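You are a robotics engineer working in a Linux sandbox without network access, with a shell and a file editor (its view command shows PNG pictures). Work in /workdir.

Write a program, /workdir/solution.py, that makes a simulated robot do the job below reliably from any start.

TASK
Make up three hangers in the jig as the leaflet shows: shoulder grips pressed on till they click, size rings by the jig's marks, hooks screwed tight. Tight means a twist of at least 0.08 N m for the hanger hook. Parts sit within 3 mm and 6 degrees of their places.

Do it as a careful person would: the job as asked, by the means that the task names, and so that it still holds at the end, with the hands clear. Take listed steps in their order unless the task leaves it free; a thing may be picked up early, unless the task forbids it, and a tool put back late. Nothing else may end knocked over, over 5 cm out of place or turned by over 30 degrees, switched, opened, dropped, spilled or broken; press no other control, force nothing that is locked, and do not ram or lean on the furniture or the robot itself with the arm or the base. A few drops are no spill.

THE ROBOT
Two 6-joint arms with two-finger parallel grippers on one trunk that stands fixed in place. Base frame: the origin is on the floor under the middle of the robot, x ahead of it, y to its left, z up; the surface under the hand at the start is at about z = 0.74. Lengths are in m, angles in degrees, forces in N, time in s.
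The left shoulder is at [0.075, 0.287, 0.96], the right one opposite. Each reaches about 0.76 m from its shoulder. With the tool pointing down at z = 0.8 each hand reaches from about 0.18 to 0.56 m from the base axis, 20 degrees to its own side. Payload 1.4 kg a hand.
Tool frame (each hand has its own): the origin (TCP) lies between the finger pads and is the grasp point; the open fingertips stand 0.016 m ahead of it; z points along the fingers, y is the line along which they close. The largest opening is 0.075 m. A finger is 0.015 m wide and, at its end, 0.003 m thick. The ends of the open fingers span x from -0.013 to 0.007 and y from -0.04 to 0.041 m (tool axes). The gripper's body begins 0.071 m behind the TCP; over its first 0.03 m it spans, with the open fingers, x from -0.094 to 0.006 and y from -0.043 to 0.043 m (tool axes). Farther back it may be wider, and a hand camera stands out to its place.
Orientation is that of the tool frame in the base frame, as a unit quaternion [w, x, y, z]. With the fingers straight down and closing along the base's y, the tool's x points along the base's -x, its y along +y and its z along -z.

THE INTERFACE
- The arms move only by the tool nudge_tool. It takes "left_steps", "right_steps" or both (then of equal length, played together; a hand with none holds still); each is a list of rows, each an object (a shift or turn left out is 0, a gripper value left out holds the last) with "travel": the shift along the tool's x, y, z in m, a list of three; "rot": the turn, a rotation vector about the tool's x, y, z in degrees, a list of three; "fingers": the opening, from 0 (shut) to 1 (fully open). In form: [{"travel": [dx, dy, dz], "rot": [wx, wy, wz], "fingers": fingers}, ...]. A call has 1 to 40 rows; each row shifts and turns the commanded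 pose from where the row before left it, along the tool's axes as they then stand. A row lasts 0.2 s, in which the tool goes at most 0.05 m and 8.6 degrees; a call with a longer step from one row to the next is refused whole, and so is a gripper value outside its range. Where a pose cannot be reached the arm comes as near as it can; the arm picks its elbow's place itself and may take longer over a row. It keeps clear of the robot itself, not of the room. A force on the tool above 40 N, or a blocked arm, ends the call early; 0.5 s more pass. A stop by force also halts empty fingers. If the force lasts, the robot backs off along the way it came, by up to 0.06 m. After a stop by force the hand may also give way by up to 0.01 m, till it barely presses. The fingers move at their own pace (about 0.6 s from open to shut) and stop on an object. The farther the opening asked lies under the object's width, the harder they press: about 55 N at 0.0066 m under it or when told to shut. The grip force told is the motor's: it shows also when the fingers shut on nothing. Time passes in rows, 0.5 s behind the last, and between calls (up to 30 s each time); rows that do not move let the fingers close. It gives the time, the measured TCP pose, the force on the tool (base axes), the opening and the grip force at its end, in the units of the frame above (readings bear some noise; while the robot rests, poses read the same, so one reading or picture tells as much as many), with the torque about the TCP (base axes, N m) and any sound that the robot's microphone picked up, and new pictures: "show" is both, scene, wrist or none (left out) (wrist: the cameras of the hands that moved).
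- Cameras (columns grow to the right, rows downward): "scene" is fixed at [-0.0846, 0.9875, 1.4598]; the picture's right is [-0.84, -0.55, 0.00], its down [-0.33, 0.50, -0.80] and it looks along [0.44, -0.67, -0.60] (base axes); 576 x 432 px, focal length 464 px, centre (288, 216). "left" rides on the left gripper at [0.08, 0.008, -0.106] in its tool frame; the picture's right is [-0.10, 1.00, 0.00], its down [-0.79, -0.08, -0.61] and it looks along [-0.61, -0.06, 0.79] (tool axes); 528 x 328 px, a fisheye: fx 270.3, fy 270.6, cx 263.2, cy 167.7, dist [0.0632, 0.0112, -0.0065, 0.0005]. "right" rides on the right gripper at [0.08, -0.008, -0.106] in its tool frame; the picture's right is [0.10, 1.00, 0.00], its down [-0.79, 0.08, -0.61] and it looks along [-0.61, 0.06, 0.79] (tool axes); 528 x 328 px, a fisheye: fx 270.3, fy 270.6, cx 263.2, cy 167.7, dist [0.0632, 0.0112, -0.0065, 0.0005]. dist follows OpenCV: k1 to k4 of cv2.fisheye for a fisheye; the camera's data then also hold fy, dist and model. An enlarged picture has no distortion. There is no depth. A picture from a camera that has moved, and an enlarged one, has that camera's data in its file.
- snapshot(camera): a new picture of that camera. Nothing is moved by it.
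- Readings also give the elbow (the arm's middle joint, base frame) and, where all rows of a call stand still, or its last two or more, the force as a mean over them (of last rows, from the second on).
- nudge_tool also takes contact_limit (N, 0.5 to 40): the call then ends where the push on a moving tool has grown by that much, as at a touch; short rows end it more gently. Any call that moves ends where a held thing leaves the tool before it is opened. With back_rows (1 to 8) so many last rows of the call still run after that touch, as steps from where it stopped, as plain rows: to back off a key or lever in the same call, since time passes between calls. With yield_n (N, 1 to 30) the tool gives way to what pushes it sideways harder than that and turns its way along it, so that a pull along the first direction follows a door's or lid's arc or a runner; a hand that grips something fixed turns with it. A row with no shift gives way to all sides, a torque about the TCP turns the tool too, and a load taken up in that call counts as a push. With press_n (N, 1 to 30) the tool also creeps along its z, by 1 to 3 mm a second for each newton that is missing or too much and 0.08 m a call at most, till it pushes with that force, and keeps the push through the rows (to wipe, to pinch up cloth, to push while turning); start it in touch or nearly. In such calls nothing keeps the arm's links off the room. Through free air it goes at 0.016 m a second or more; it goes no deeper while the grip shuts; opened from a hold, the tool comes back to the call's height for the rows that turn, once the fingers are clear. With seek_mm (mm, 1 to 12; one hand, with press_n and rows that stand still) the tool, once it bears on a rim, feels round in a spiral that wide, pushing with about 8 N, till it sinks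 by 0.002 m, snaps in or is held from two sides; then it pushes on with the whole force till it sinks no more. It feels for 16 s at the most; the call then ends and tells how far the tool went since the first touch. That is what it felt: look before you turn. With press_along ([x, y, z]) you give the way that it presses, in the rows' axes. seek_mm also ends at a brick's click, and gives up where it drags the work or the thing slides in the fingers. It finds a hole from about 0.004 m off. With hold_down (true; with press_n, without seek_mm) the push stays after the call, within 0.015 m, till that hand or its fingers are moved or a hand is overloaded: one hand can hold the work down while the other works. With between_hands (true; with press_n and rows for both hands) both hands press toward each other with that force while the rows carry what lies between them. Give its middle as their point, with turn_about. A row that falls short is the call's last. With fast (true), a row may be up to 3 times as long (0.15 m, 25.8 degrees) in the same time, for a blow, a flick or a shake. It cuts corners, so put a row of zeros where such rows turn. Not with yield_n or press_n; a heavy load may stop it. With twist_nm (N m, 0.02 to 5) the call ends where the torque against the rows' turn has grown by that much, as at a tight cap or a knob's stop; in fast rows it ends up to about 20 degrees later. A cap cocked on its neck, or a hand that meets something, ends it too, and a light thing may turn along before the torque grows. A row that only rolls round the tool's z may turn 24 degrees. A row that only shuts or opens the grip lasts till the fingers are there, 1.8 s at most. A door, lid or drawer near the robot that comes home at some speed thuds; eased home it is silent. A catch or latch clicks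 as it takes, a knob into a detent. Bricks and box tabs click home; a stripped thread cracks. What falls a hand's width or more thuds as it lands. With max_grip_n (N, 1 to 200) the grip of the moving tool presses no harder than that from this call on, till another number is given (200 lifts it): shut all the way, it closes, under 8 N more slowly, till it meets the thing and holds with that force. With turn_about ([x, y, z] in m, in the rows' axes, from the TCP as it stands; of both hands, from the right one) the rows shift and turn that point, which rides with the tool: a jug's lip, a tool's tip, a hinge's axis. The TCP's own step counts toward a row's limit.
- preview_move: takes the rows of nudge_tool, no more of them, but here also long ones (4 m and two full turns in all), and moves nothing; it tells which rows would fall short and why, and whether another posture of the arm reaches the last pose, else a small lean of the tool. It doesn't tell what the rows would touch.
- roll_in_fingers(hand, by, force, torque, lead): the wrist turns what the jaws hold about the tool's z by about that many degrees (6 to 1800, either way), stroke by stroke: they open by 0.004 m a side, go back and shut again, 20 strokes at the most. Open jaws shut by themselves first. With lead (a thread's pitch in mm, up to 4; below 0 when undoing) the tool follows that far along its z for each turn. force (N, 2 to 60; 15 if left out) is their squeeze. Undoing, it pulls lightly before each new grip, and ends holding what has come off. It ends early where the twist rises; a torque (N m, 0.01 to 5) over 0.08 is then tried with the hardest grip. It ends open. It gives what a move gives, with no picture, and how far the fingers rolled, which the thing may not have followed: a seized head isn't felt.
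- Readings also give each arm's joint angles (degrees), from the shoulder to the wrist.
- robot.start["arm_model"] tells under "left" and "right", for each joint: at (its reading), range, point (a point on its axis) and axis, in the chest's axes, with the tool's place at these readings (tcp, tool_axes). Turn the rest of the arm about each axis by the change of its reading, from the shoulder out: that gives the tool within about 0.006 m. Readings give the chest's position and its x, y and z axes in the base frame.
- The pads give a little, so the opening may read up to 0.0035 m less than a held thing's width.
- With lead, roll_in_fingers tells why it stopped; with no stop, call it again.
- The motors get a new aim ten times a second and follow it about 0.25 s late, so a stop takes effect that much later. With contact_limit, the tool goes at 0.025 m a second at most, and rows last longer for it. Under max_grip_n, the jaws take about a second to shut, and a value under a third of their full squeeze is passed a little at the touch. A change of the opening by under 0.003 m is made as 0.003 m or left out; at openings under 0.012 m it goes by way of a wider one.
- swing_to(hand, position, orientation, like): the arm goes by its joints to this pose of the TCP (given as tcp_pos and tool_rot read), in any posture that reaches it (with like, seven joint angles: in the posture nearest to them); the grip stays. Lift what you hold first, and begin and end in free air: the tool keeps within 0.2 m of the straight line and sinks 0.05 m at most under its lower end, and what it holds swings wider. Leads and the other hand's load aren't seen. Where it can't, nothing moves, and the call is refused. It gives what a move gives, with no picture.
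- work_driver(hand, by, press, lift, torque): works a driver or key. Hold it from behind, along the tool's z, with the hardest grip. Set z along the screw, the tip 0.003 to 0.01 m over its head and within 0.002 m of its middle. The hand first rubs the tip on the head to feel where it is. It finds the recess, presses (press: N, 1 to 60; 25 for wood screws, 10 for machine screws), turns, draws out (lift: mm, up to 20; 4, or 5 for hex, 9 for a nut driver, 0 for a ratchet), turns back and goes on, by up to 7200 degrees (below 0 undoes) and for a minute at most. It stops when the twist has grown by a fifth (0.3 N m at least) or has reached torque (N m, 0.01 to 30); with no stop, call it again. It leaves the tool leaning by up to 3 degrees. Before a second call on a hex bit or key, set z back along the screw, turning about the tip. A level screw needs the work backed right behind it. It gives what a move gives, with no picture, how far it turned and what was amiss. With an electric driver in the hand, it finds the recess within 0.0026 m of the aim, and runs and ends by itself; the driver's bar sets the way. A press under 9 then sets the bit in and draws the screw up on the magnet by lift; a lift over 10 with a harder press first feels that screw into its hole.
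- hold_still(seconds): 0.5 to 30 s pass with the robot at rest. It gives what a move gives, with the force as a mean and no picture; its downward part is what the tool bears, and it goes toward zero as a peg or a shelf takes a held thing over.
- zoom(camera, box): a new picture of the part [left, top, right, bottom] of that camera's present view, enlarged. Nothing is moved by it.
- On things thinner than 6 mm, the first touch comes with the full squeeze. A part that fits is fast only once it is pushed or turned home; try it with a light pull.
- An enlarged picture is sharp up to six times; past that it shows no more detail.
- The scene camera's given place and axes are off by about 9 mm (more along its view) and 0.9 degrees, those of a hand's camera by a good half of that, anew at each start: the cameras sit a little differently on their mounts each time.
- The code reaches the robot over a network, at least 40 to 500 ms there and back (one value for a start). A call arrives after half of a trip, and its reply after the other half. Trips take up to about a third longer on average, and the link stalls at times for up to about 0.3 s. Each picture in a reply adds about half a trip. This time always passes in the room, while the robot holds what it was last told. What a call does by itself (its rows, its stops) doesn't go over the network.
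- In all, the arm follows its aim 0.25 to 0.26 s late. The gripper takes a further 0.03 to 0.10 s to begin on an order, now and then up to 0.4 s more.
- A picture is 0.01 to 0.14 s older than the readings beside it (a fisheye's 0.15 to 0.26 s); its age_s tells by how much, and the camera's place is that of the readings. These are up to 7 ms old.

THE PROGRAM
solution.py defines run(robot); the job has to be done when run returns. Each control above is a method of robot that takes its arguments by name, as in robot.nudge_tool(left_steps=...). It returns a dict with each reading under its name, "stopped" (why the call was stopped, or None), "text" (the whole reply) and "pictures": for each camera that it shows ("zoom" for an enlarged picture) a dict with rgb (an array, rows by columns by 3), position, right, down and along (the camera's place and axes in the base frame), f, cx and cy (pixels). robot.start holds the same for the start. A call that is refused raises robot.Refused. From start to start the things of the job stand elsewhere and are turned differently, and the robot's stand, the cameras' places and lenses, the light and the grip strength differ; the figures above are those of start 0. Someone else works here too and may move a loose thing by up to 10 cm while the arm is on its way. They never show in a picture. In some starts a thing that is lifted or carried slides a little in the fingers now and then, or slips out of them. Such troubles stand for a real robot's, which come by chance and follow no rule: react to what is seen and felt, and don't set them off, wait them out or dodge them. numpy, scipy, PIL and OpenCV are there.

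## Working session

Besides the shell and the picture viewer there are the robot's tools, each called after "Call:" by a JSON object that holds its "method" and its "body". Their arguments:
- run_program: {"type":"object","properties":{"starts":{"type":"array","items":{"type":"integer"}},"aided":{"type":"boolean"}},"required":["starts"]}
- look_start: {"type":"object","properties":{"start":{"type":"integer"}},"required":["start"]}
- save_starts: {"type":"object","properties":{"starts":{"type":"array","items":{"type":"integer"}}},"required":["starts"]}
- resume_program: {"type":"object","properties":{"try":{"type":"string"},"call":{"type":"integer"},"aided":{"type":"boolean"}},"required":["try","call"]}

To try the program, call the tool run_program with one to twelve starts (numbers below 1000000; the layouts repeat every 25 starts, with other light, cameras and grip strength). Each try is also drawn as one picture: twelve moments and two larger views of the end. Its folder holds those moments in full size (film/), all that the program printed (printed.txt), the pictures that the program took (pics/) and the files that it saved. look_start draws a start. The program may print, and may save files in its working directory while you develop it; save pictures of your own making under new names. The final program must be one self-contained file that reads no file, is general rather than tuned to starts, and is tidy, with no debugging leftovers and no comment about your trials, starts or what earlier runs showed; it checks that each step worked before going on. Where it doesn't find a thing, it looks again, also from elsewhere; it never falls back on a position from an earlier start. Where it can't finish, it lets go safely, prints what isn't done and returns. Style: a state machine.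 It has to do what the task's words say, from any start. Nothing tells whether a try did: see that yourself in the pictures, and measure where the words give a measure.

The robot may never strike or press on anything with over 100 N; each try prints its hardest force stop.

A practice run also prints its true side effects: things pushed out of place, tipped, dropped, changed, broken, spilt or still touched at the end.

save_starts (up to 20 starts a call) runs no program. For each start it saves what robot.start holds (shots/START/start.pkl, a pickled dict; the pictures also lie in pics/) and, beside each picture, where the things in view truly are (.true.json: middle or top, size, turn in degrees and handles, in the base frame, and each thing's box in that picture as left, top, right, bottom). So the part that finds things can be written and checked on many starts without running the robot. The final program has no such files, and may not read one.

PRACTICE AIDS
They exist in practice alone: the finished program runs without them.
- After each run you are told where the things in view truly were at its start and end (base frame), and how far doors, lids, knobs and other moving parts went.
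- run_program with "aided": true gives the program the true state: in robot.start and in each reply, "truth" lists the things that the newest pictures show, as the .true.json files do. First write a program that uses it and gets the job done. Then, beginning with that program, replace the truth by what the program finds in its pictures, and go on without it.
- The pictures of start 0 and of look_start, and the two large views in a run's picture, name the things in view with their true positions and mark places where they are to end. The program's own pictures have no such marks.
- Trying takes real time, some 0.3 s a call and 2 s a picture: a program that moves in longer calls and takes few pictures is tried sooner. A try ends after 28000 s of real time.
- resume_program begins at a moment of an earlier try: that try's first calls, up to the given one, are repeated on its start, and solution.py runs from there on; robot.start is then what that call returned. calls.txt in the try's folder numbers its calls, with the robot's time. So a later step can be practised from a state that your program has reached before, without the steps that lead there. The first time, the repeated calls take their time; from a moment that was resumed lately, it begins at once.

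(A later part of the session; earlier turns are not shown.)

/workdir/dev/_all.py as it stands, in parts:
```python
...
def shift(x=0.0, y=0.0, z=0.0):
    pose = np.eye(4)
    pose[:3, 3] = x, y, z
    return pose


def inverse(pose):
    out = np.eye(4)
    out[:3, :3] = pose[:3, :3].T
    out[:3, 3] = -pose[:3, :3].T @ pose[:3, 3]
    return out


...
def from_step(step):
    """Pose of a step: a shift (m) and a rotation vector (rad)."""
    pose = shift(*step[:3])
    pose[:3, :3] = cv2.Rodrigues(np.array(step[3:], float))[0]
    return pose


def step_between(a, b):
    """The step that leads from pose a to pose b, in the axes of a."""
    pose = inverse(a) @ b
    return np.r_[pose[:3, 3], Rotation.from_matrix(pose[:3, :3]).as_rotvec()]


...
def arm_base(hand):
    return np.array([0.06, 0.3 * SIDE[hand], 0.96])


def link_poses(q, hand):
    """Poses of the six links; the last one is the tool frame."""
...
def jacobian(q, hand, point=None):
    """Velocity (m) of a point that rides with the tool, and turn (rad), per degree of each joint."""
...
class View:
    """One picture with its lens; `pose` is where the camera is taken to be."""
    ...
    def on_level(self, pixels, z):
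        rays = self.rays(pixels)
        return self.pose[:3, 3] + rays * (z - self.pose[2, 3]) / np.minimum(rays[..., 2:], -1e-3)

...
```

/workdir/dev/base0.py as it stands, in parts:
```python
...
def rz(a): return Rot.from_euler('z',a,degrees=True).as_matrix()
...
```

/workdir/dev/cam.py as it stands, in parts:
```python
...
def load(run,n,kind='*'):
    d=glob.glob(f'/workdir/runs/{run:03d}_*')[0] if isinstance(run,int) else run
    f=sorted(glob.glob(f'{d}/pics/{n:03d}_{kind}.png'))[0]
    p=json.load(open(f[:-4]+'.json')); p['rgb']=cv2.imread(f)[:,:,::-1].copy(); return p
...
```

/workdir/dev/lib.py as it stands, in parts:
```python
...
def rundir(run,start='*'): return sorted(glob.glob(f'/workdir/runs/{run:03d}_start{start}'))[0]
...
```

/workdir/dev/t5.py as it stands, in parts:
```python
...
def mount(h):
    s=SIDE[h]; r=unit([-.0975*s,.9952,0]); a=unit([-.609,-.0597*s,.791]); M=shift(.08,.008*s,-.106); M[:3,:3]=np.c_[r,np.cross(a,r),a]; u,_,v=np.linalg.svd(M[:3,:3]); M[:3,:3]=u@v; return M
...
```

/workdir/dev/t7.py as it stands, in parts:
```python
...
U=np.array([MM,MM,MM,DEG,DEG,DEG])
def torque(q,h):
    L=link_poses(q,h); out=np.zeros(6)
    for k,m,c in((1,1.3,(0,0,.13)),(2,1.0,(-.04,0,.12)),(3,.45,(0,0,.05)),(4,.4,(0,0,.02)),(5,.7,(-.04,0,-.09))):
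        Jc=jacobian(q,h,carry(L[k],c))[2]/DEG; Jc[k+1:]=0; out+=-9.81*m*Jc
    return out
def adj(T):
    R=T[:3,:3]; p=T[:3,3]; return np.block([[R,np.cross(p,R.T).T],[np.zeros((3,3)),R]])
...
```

```bash
cd /workdir/dev; cat > t14.py <<'E'
from t7 import *
def run2(st,J0,terms,fixj=False):
    out=[o for o in pickle.load(open(f'cal{st}.pkl','rb')) if o['sup'][0]>.7]
    for o in out: o['q']=o['qr']; o['tau']=torque(o['q'],o['hand']); o['dir']=np.tanh((o['qr']-o['qa'])/2)
    sig=np.r_[[1e-3,1e-3,.3,3e-4] if fixj else [.05,.05,2,1e-2],np.tile(np.ravel([[3]*6,[9,9,9,.6,.6,.6],[.5]*6,[.2]*6,[20]*6,[20,20,20,1,1,1] if fixj else [2,2,2,1,1,1],[20]*6,[1]*6]),2)]; x=np.zeros(len(sig))
    for it in range(5):
        jig=shift(J0[0]+x[0],J0[1]+x[1],.74+x[3])@rz(x[2]); X=x[4:].reshape(2,-1,6); A=[];E=[]
        for o in out:
            h=o['hand']; k=int(h=='right'); y=X[k]
            fe={0:np.ones(6),2:o['tau']*[0,0,0,1,1,0],3:o['dir'],7:np.tanh(o['tau']/.05)*[0,0,0,1,1,0]}
            q=o['q']+sum(y[i]*v for i,v in fe.items()); B=shift(*arm_base(h))@from_step(y[5]*U)@shift(*-arm_base(h))
            L=link_poses(q,h); dirs=np.array([L[0][:3,0],L[0][:3,1],L[1][:3,2],L[2][:3,2],L[3][:3,2],L[3][:3,0]]).T*MM*('k' in terms)
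            T=B@shift(*dirs@y[4])@L[5]; C=T@from_step(y[1]*U); M=jig@o['Cz']@inverse(mount(h))
            a=np.zeros((6,2,8,6)); R=T[:3,:3].T; Jq=np.kron(np.eye(2),R)@jacobian(q,h)
            for i,v in fe.items(): a[:,k,i]=Jq*v
            a[:3,k,4]=R@dirs
            a[:,k,1]=np.diag(U); a[:,k,5]=adj(inverse(T)@shift(*arm_base(h)))*U*([1,1,1,1,1,1] if 'l' in terms else [0,0,0,1,1,0] if 't' in terms else 0)
            aj=-adj(inverse(T)@jig)[:,[0,1,5,2]]*[1,1,DEG,1]
            A.append(np.c_[aj,a.reshape(6,-1)]/U[:,None]); E.append(step_between(C,M)/U)
        W=np.array([2,2,2,10,10,10]); A_=(np.array(A)*W[:,None]).reshape(-1,len(x)); e=(np.array(E)*W).ravel()
        x+=np.linalg.solve(A_.T@A_+np.diag(sig**-2.),A_.T@e-x/sig**2)
    print(st,terms,'rms',np.std(E,0),'jig',(J0+x[:2])*1000,x[2].round(2),(x[3]*1000).round(1))
    for n,row in zip(['off','mount','g','b','len','base','2','p'],x[4:].reshape(2,-1,6).transpose(1,0,2).reshape(-1,12)):
        if row.any() and n in('off','mount','len','base'): print('   ',n,row)
for st,J0 in((0,(.4455,.22)),(1,(.61,.075))):
    run2(st,J0,'kt')
E
python3 t14.py; cat > t15.py <<'E'
from t5 import *
for st in(0,1):
    J,data=pickle.load(open(rundir(5,st)+'/cal.pkl','rb')); out=pickle.load(open(f'cal{st}.pkl','rb'))
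    G=np.array([t['centre'] for t in json.load(open(f'../shots/{st}/pics/000_scene.true.json'))['things'] if 'grip' in t['name']])
    v=View(data[0]['fish']); v.pose=out[0]['C']; m=(v.rgb.min(2)>150)&(v.rgb.max(2).astype(int)-v.rgb.min(2)<35)
    n,lab,stt,cen=cv2.connectedComponentsWithStats(m.astype(np.uint8)); P=v.on_level(cen[(stt[:,4]>100)&(stt[:,4]<900)],.016); P=P[P[:,0]<-.11]
    J0=[(.446,.22),(.61,.075)][st]
    print([((G[np.argmin(np.linalg.norm(G[:,:2]-p[:2]-J0,axis=1))]-p)[:2]*1000).round(1) for p in P])
E
python3 t15.py
```

```text
0 kt rms [0.43 0.43 0.36 0.06 0.08 0.07] jig [432.26 221.96] 0.19 5.1
    off [ 0.21  1.45 -0.2   2.76  1.8   1.3   0.05  0.73 -0.28  2.67 -0.72  2.02]
    mount [ 6.11 -0.63 -5.05  0.23  0.63  0.11 -4.77  3.98  9.24 -0.03  0.1   0.1 ]
    len [-1.7  -0.34 -1.03 -0.72 -1.68  0.12 -0.33 -0.75 -0.27 -0.96 -2.23  0.35]
    base [ 0.    0.    0.    0.   -1.35  0.    0.    0.    0.   -0.43 -0.72  0.  ]
1 kt rms [0.75 0.74 0.44 0.08 0.09 0.12] jig [580.45  77.87] 0.84 9.9
    off [-1.22  1.09 -1.17  3.9  -0.77 -2.78  1.27  1.43 -2.55  4.15  2.16 -0.43]
    mount [ 1.63 -0.68 -1.32 -0.23  0.12  0.18 -1.1   0.35 13.79  0.27  0.59 -0.03]
    len [ 0.89 -0.47 -0.81 -2.4  -3.64  0.86 -3.41  1.03  0.37  1.86 -5.77 -2.6 ]
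    base [ 0.    0.    0.   -0.01 -0.55  0.    0.    0.    0.    0.09 -0.37  0.  ]
[array([437. , 218.6]), array([445.9, 218.8]), array([445.4, 217.8]), array([445.7, 218.7]), array([445.6, 217.6]), array([446. , 218.8])]
[array([589.7,  72.2]), array([596.1,  69.4]), array([595.8,  68.2]), array([595.6,  67.3]), array([595.7,  68.4])]
```

```bash
cd /workdir && ls -la . src dev runs && wc -l src/* dev/*.py
```

```text
.:
total 3964
drwxr-xr-x  8 agent agent    4096 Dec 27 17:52 .
drwxr-xr-x 22 root  root     4096 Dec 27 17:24 ..
drwxr-xr-x  2 agent agent    4096 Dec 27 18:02 dev
-rw-r--r--  1 agent agent 1798907 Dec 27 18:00 m.png
-rw-r--r--  1 agent agent 2206320 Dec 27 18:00 m2.png
drwxr-xr-x  2 agent agent    4096 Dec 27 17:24 pics
drwxr-xr-x  8 agent agent    4096 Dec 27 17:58 runs
drwxr-xr-x 14 agent agent    4096 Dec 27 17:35 shots
-rw-r--r--  1 agent agent    6547 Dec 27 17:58 solution.py
drwxr-xr-x  2 agent agent    4096 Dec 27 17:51 src
drwxr-xr-x  3 agent agent    4096 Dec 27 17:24 start0
-rw-r--r--  1 agent agent    1158 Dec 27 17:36 tab.py

dev:
total 57612
drwxr-xr-x 2 agent agent     4096 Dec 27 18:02 .
drwxr-xr-x 8 agent agent     4096 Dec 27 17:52 ..
-rw-r--r-- 1 agent agent    17727 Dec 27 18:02 _all.py
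-rw-r--r-- 1 agent agent     2399 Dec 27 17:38 base0.py
-rw-r--r-- 1 agent agent   105715 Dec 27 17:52 cal0.pkl
-rw-r--r-- 1 agent agent   105715 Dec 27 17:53 cal1.pkl
-rw-r--r-- 1 agent agent     1569 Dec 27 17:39 cam.py
-rw-r--r-- 1 agent agent     2725 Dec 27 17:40 edge.py
-rw-r--r-- 1 agent agent 58661502 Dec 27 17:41 jigfit.pkl
-rw-r--r-- 1 agent agent      706 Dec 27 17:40 jigm.py
-rw-r--r-- 1 agent agent     1759 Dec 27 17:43 kin0.py
-rw-r--r-- 1 agent agent     1433 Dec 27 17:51 lib.py
-rw-r--r-- 1 agent agent      788 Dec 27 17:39 mont.py
-rw-r--r-- 1 agent agent      548 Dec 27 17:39 t1.py
-rw-r--r-- 1 agent agent      516 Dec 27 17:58 t10.py
-rw-r--r-- 1 agent agent      324 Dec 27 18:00 t11.py
-rw-r--r-- 1 agent agent     1484 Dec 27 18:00 t12.py
-rw-r--r-- 1 agent agent     1696 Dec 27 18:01 t13.py
-rw-r--r-- 1 agent agent     2101 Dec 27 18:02 t14.py
-rw-r--r-- 1 agent agent      661 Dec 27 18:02 t15.py
-rw-r--r-- 1 agent agent     1321 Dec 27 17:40 t2.py
-rw-r--r-- 1 agent agent     2679 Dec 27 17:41 t3.py
-rw-r--r-- 1 agent agent     2163 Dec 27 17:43 t4.py
-rw-r--r-- 1 agent agent     2239 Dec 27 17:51 t5.py
-rw-r--r-- 1 agent agent      934 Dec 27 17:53 t6.py
-rw-r--r-- 1 agent agent     2475 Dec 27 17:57 t7.py
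-rw-r--r-- 1 agent agent      747 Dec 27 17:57 t8.py
-rw-r--r-- 1 agent agent      136 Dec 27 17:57 t9.py

runs:
total 32
drwxr-xr-x 8 agent agent 4096 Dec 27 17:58 .
drwxr-xr-x 8 agent agent 4096 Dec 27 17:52 ..
drwxr-xr-x 4 agent agent 4096 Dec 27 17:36 002_start0
drwxr-xr-x 4 agent agent 4096 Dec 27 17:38 003_start0
drwxr-xr-x 4 agent agent 4096 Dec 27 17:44 004_start0
drwxr-xr-x 4 agent agent 4096 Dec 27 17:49 005_start0
drwxr-xr-x 4 agent agent 4096 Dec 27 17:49 005_start1
drwxr-xr-x 4 agent agent 4096 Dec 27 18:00 006_start0

src:
total 36
drwxr-xr-x 2 agent agent  4096 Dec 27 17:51 .
drwxr-xr-x 8 agent agent  4096 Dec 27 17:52 ..
-rw-r--r-- 1 agent agent  4243 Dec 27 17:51 a_geometry.py
-rw-r--r-- 1 agent agent 12532 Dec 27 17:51 b_vision.py
-rw-r--r-- 1 agent agent   952 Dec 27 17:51 c_parts.py
  135 src/a_geometry.py
  248 src/b_vision.py
   18 src/c_parts.py
  401 dev/_all.py
   42 dev/base0.py
   29 dev/cam.py
   49 dev/edge.py
   10 dev/jigm.py
   32 dev/kin0.py
   23 dev/lib.py
   14 dev/mont.py
    8 dev/t1.py
    9 dev/t10.py
    5 dev/t11.py
   24 dev/t12.py
   28 dev/t13.py
   26 dev/t14.py
    8 dev/t15.py
   21 dev/t2.py
   46 dev/t3.py
   35 dev/t4.py
   34 dev/t5.py
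   14 dev/t6.py
   35 dev/t7.py
    9 dev/t8.py
    3 dev/t9.py
 1306 total
```

```bash
cd /workdir && cat src/a_geometry.py src/b_vision.py src/c_parts.py
```

```text
import itertools

import cv2
import numpy as np
from scipy.spatial import ConvexHull
from scipy.spatial.transform import Rotation

MM = 0.001
DEG = np.pi / 180


# ---------------------------------------------------------------- poses

def unit(v):
    v = np.asarray(v, float)
    return v / (np.linalg.norm(v, axis=-1, keepdims=True) + 1e-12)


def rx(deg):
    c, s = np.cos(deg * DEG), np.sin(deg * DEG)
    return np.array([[1, 0, 0, 0], [0, c, -s, 0], [0, s, c, 0], [0, 0, 0, 1.0]])


def ry(deg):
    c, s = np.cos(deg * DEG), np.sin(deg * DEG)
    return np.array([[c, 0, s, 0], [0, 1, 0, 0], [-s, 0, c, 0], [0, 0, 0, 1.0]])


def rz(deg):
    c, s = np.cos(deg * DEG), np.sin(deg * DEG)
    return np.array([[c, -s, 0, 0], [s, c, 0, 0], [0, 0, 1, 0], [0, 0, 0, 1.0]])


def shift(x=0.0, y=0.0, z=0.0):
    pose = np.eye(4)
    pose[:3, 3] = x, y, z
    return pose


def inverse(pose):
    out = np.eye(4)
    out[:3, :3] = pose[:3, :3].T
    out[:3, 3] = -pose[:3, :3].T @ pose[:3, 3]
    return out


def carry(pose, points):
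    return np.asarray(points, float) @ pose[:3, :3].T + pose[:3, 3]


def from_step(step):
    """Pose of a step: a shift (m) and a rotation vector (rad)."""
    pose = shift(*step[:3])
    pose[:3, :3] = cv2.Rodrigues(np.array(step[3:], float))[0]
    return pose


def step_between(a, b):
    """The step that leads from pose a to pose b, in the axes of a."""
    pose = inverse(a) @ b
    return np.r_[pose[:3, 3], Rotation.from_matrix(pose[:3, :3]).as_rotvec()]


def heading(axis):
    return np.arctan2(axis[1], axis[0]) / DEG


def wrap(deg, period=360):
    return (deg + period / 2) % period - period / 2


def angle_between(a, b):
    return np.arccos(np.clip(unit(a) @ unit(b), -1, 1)) / DEG


# ---------------------------------------------------------------- arm kinematics

SIDE = {'left': 1, 'right': -1}
JOINT_LOW = np.array([-148, -88, 2, -88, 2, -118.0])
JOINT_HIGH = np.array([173, 118, 175, 88, 178, 118.0])
SHOULDER_OUT, UPPER_ARM, FOREARM, FOREARM_OFF = 0.02, 0.264, 0.245, 0.06
WRIST, HAND, HAND_OFF = 0.0739, 0.1663, 0.044


def arm_base(hand):
    return np.array([0.06, 0.3 * SIDE[hand], 0.96])


def link_poses(q, hand):
    """Poses of the six links; the last one is the tool frame."""
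    s = SIDE[hand]
    steps = (shift(*arm_base(hand)) @ rz(-s * q[0]),
             shift(SHOULDER_OUT) @ ry(q[1]),
             shift(z=UPPER_ARM) @ ry(q[2]),
             shift(-FOREARM_OFF, 0, FOREARM) @ ry(q[3]),
             shift(z=WRIST) @ rx(-s * (q[4] - 90)),
             shift(z=HAND) @ rz(-s * q[5]) @ shift(HAND_OFF))
    return list(itertools.accumulate(steps, np.matmul))


def forward(q, hand):
    return link_poses(q, hand)[-1]


def joints_for(pose, hand):
    """Joint angles (degrees) that give this tool pose; NaN where it is out of reach."""
    s = SIDE[hand]
    wrist = carry(pose, [-HAND_OFF, 0, -HAND]) - arm_base(hand)
    pan = heading(wrist)
    local = rz(-pan) @ pose
    pitch = np.arctan2(local[0, 2], local[2, 2]) / DEG % 360
    lean = np.arcsin(np.clip(-local[1, 2], -1, 1)) / DEG
    roll = heading((rx(-lean) @ ry(-pitch) @ local)[:, 0])
    out = np.hypot(*wrist[:2]) - SHOULDER_OUT - WRIST * np.sin(pitch * DEG)
    up = wrist[2] - WRIST * np.cos(pitch * DEG)
    fore = np.hypot(FOREARM, FOREARM_OFF)
    c = (out * out + up * up - UPPER_ARM ** 2 - fore ** 2) / (2 * UPPER_ARM * fore)
    if abs(c) > 1:
        return np.full(6, np.nan)
    bend = np.arccos(c)
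    shoulder = (np.arctan2(out, up) - np.arctan2(fore * np.sin(bend), UPPER_ARM + fore * c)) / DEG
    elbow = (bend + np.arctan2(FOREARM_OFF, FOREARM)) / DEG
    return np.array([-s * pan, shoulder, elbow, pitch - shoulder - elbow, 90 - s * lean, -s * roll])


def jacobian(q, hand, point=None):
    """Velocity (m) of a point that rides with the tool, and turn (rad), per degree of each joint."""
    links, s = link_poses(q, hand), SIDE[hand]
    point = links[5][:3, 3] if point is None else point
    links[5] = links[5] @ shift(-HAND_OFF)
    axes = np.array([sign * link[:3, k] for link, k, sign in zip(links, (2, 1, 1, 1, 0, 2), (-s, 1, 1, 1, -s, -s))])
    arms = point - np.array([link[:3, 3] for link in links])
    return np.vstack([np.cross(axes, arms).T, axes.T]) * DEG


# ---------------------------------------------------------------- pictures

class View:
    """One picture with its lens; `pose` is where the camera is taken to be."""

    def __init__(self, picture):
        self.rgb = picture['rgb']
        self.smooth = cv2.GaussianBlur(self.rgb.astype(np.float32), (0, 0), 0.8)
        u, _, v = np.linalg.svd(np.array([picture[k] for k in ('right', 'down', 'along')], float).T)
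        self.pose = shift(*picture['position'])
        self.pose[:3, :3] = u @ v
        self.focal = np.array([picture['f'], picture.get('fy', picture['f'])])
        self.centre = np.array([picture['cx'], picture['cy']]) - 0.5
        self.dist = np.array(picture['dist']) if picture.get('model') == 'fisheye' else None

    def _stretch(self, theta):
        t2, k = theta * theta, self.dist
        return 1 + t2 * (k[0] + t2 * (k[1] + t2 * (k[2] + t2 * k[3])))

    def pixels(self, points):
        """Pixels of points given in the camera's frame."""
        if self.dist is None:
            return points[..., :2] / np.maximum(points[..., 2:], 1e-4) * self.focal + self.centre
        radius = np.hypot(points[..., 0], points[..., 1]) + 1e-12
        theta = np.minimum(np.arctan2(radius, points[..., 2]), 1.6)
        return points[..., :2] * (theta * self._stretch(theta) / radius)[..., None] * self.focal + self.centre

    def project(self, points):
        return self.pixels(carry(inverse(self.pose), points))

    def rays(self, pixels):
        flat = (np.asarray(pixels, float) - self.centre) / self.focal
        if self.dist is None:
            local = np.concatenate([flat, np.ones_like(flat[..., :1])], -1)
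        else:
            radius = np.linalg.norm(flat, axis=-1, keepdims=True) + 1e-12
            theta = radius
            for _ in range(6):
                theta = radius / self._stretch(theta)
            local = np.concatenate([flat * np.sin(theta) / radius, np.cos(theta)], -1)
        return unit(local) @ self.pose[:3, :3].T

    def on_level(self, pixels, z):
        rays = self.rays(pixels)
        return self.pose[:3, 3] + rays * (z - self.pose[2, 3]) / np.minimum(rays[..., 2:], -1e-3)

    def inside(self, pixels, margin=2):
        size = np.array(self.rgb.shape[1::-1])
        return ((pixels >= margin) & (pixels <= size - 1 - margin)).all(-1)

    def sample(self, pixels, image=None):
        """Interpolated values at pixels of shape (n, m, 2)."""
        pixels = pixels.astype(np.float32)
        return cv2.remap(self.smooth if image is None else image, pixels[..., 0], pixels[..., 1],
                         cv2.INTER_LINEAR, borderMode=cv2.BORDER_REPLICATE)


# ---------------------------------------------------------------- shapes

class Solid:
    """A convex body, as far as it hides things."""

    def __init__(self, corners):
        self.corners = np.array(corners, float)
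        self.planes = np.unique(ConvexHull(self.corners).equations.round(6), axis=0)
        self.middle = (self.corners.min(0) + self.corners.max(0)) / 2
        self.radius = np.linalg.norm(self.corners - self.middle, axis=1).max()

    def hides(self, eye, points, margin):
        """Which points lie behind the body, grown by the margin, as seen from the eye."""
        back = eye - points
        along = np.clip(((self.middle - points) * back).sum(1) / (back * back).sum(1), 0, 1)
        near = np.linalg.norm(points + along[:, None] * back - self.middle, axis=1) < self.radius + abs(margin)
        out = np.zeros(len(points), bool)
        if near.any():
            height = points[near] @ self.planes[:, :3].T + self.planes[:, 3] - margin
            rate = back[near] @ self.planes[:, :3].T
            rate[rate == 0] = 1e-12
            enter = np.where(rate < 0, -height / rate, 0).max(1)
            leave = np.where(rate > 0, -height / rate, 1).min(1)
            out[near] = np.maximum(enter, 0) < np.minimum(leave, 1)
        return out

    def distance(self, points):
        """A lower bound of each point's distance from the body; negative inside."""
        return (points @ self.planes[:, :3].T + self.planes[:, 3]).max(-1)


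def extrude(outline, axis, low, high):
    """Corners (m) of an outline (mm) drawn out along an axis."""
    outline = np.array(outline, float)
    return np.vstack([np.insert(outline, axis, end, 1) for end in (low, high)]) * MM


def rectangle(a0, a1, b0, b1):
    return [(a0, b0), (a1, b0), (a1, b1), (a0, b1)]


def block(x0, x1, y0, y1, z0, z1):
    return extrude(rectangle(x0, x1, y0, y1), 2, z0, z1)


def prism_edges(corners):
    n = len(corners) // 2
    pairs = [(i + k, (i + 1) % n + k) for k in (0, n) for i in range(n)] + [(i, i + n) for i in range(n)]
    return [corners[[a, b]] for a, b in pairs]


class Shape:
    """A thing's solids and the edges that it shows in a picture."""

    def __init__(self, solids, edges=(), spacing=2 * MM):
        self.solids = [Solid(corners) for corners in solids]
        self.corners = np.vstack([solid.corners for solid in self.solids])
        points, tangents = [np.zeros((0, 3))], [np.zeros((0, 3))]
        for a, b in edges:
            count = max(1, int(round(np.linalg.norm(b - a) / spacing)))
            points.append(a + (b - a) * ((np.arange(count) + 0.5) / count)[:, None])
            tangents.append(np.tile(unit(b - a), (count, 1)))
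        self.points, self.tangents = np.vstack(points), np.vstack(tangents)

    def hides(self, eye, points, margin):
        out = np.zeros(len(points), bool)
        for solid in self.solids:
            out |= solid.hides(eye, points, margin)
        return out

    def outline(self, eye):
        """Edge points and their directions that an eye (in the thing's frame) sees."""
        seen = ~self.hides(eye, self.points, -0.15 * MM)
        return self.points[seen], self.tangents[seen]


def unhidden(view, points, screens, margin=0.7 * MM):
    """Which points are in the picture and not behind a screen, that is a (shape, pose)."""
    seen = view.inside(view.project(points), 4)
    for shape, pose in screens:
        back = inverse(pose)
        seen[seen] = ~shape.hides(carry(back, view.pose[:3, 3]), carry(back, points[seen]), margin)
    return seen


# ---------------------------------------------------------------- fitting shapes to pictures

class Trace:
    """The edges of a picture that lie near a shape's outline."""

    def __init__(self, view, shape, pose, screens, reach, most=700):
        self.view, self.to_camera = view, inverse(view.pose)
        points, tangents = shape.outline(carry(inverse(pose), view.pose[:3, 3]))
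        seen = np.flatnonzero(unhidden(view, carry(pose, points), screens))
        if len(seen) > most:
            seen = seen[np.linspace(0, len(seen) - 1, most).astype(int)]
        points, tangents = points[seen], tangents[seen]
        pixels = view.project(carry(pose, points))
        along = view.project(carry(pose, points + tangents * 1e-5)) - pixels
        length = np.linalg.norm(along, axis=1)
        keep = length > 0.25 * np.median(length) if len(length) else np.zeros(0, bool)
        self.points, self.pixels, along = points[keep], pixels[keep], unit(along[keep])
        self.normals = np.c_[-along[:, 1], along[:, 0]]
        self.offsets = self.strength = np.zeros((len(self.points), 1))
        if len(self.points):
            self._find_edges(along, reach)

    def _find_edges(self, along, reach):
        steps = np.arange(-reach - 1.5, reach + 1.6, 0.5)
        line = self.pixels[:, None] + steps[:, None] * self.normals[:, None]
        strands = [self.view.sample(line + k * along[:, None]) for k in (-1.5, 0, 1.5)]
        profile = sum(strands) / 3
        across = np.linalg.norm(profile[:, 2:] - profile[:, :-2], axis=2)
        lengthwise = np.linalg.norm(strands[2] - strands[0], axis=2)[:, 2:-2] / 3
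        before, here, after = across[:, :-2], across[:, 1:-1], across[:, 2:]
        peak = (here >= before) & (here > after) & (lengthwise < 0.6 * here)
        contrast = here / (0.5 * profile[:, 2:-2].mean(2) + 40)
        strength = np.where(peak, np.clip((contrast - 0.02) / 0.07, 0, 1), 0)
        offsets = steps[2:-2] + 0.25 * (after - before) / np.maximum(2 * here - before - after, 1e-3)
        best = np.argsort(-strength + 1e-3 * abs(steps[2:-2]), axis=1)[:, :6]
        self.offsets, self.strength = np.take_along_axis(offsets, best, 1), np.take_along_axis(strength, best, 1)

    def pull(self, pose, width):
        """Per point: how far the edge lies off (px), a weight, and the change per step of the pose."""
        placed = self.to_camera @ pose
        local = carry(placed, self.points)
        pixels = self.view.pixels(local)
        gaps = self.offsets - ((pixels - self.pixels) * self.normals).sum(1)[:, None]
        likely = self.strength * np.exp(-0.5 * (gaps / width) ** 2)
        total = likely.sum(1) + 1e-9
        slope = np.stack([((self.view.pixels(local + 1e-6 * axis) - pixels) * self.normals).sum(1) * 1e6
                          for axis in placed[:3, :3].T], 1)
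        return (likely * gaps).sum(1) / total, total / (total + 0.25), np.c_[slope, np.cross(self.points, slope)]


class Fit:
    """A shape's pose fitted to pictures, from a guess whose doubt is given per axis of the shape (m, rad)."""

    def __init__(self, shape, views, guess, doubt, screens=(), reaches=(8, 4, 2), start=None, most=700):
        doubt = np.asarray(doubt, float)
        prior = np.diag(doubt ** -2.0) if doubt.ndim == 1 else np.linalg.inv(doubt)
        self.pose = guess if start is None else start
        self.information, self.support, self.count = np.zeros((6, 6)), 0.0, 0
        for reach in reaches:
            traces = [Trace(view, shape, self.pose, screens, reach, most) for view in views]
            self.count = sum(len(trace.points) for trace in traces)
            if self.count < 8:
                self.support = 0.0
                break
            for width in np.geomspace(reach / 2, max(reach / 5, 0.6), 4):
                gaps, weights, slopes = map(np.concatenate, zip(*(t.pull(self.pose, width) for t in traces)))
                weights = weights / (max(width / 2, 0.4) ** 2 * max(1.0, weights.sum() / 50))
                self.information = slopes.T @ (slopes * weights[:, None])
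                pull = slopes.T @ (weights * gaps) - prior @ step_between(guess, self.pose)
                self.pose = self.pose @ from_step(np.linalg.solve(self.information + prior, pull))
            self.support = np.concatenate([t.pull(self.pose, 0.8)[1] for t in traces]).mean() / 0.8
        self.covariance = np.linalg.inv(self.information + prior)


def best_shifts(view, shape, pose, screens, reach, count=3):
    """Shifts (px) of a shape's outline within the reach that lay it best on the picture's edges."""
    trace = Trace(view, shape, pose, screens, 1, 400)
    if len(trace.points) < 8:
        return []
    light = 0.5 * view.smooth.mean(2) + 40
    gx, gy = (cv2.Sobel(view.smooth, cv2.CV_32F, a, b, scale=1 / 8) for a, b in ((1, 0), (0, 1)))
    bins = np.round(np.arctan2(trace.normals[:, 1], trace.normals[:, 0]) * 8 / np.pi).astype(int) % 8
    score = np.zeros((2 * reach + 1, 2 * reach + 1), np.float32)
    for k in np.unique(bins):
        c, s = np.float32(np.cos(k * np.pi / 8)), np.float32(np.sin(k * np.pi / 8))
        edge = np.linalg.norm(c * gx + s * gy, axis=2) - 1.5 * np.linalg.norm(c * gy - s * gx, axis=2)
        edge = cv2.dilate(np.clip((edge / light - 0.02) / 0.08, 0, 1), np.ones((3, 3)))
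        edge = np.pad(cv2.GaussianBlur(edge, (0, 0), 1.2), reach, constant_values=edge.mean())
        for u, v in np.round(trace.pixels[bins == k]).astype(int):
            score += edge[v:v + 2 * reach + 1, u:u + 2 * reach + 1]
    rows, cols = np.nonzero(score == cv2.dilate(score, np.ones((9, 9))))
    order = np.argsort(-score[rows, cols])[:count]
    return [(trace.pixels.mean(0), np.array([cols[i], rows[i]]) - reach) for i in order]


def search_fit(shape, view, guess, doubt, screens, reach, count=3):
    """Like Fit, for a guess that may be up to `reach` pixels off."""
    fits = [Fit(shape, [view], guess, doubt, screens)]
    eye = shift(*view.pose[:3, 3])
    for middle, offset in best_shifts(view, shape, guess, screens, reach, count):
        turn = np.cross(view.rays(middle), view.rays(middle + offset))
        start = eye @ from_step(np.r_[0, 0, 0, turn]) @ inverse(eye) @ guess
        fits.append(Fit(shape, [view], guess, doubt, screens, (10, 6, 4, 2), start))
    return max(fits, key=lambda fit: fit.support)


# ---------------------------------------------------------------- the things of the job (outlines in mm)

def make_jig():
    """Origin: middle of the plate's underside; x runs across the slots, y along them."""
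    prisms = []
    for s in (-1, 1):
        prisms.append(block(-94.8, 94.8, s * 142.2, s * 195, 10, 28.3))
        stop = [(180.5, 28.3), (195, 28.3), (195, 38.1), (184.7, 38.1), (180.5, 33.1)]
        prisms.append(extrude([(s * y, z) for y, z in stop], 0, -94.8, 94.8))
        for a, b in ((-99.9, -76.5), (-63.5, -6.5), (6.5, 63.5), (76.5, 99.9)):
            post = [(a, 10), (b, 10), (b, 66.5), (b - 3.8, 74.5), (a + 3.8, 74.5), (a, 66.5)]
            prisms.append(extrude(post, 1, s * 75 - 6.85, s * 75 + 6.85))
    plate = block(-104.5, 104.5, -197.8, 197.8, 1, 10)
    edges = [edge for corners in prisms for edge in prism_edges(corners)] + prism_edges(plate)[4:8]
    return Shape(prisms + [plate], edges)


JIG = make_jig()
```

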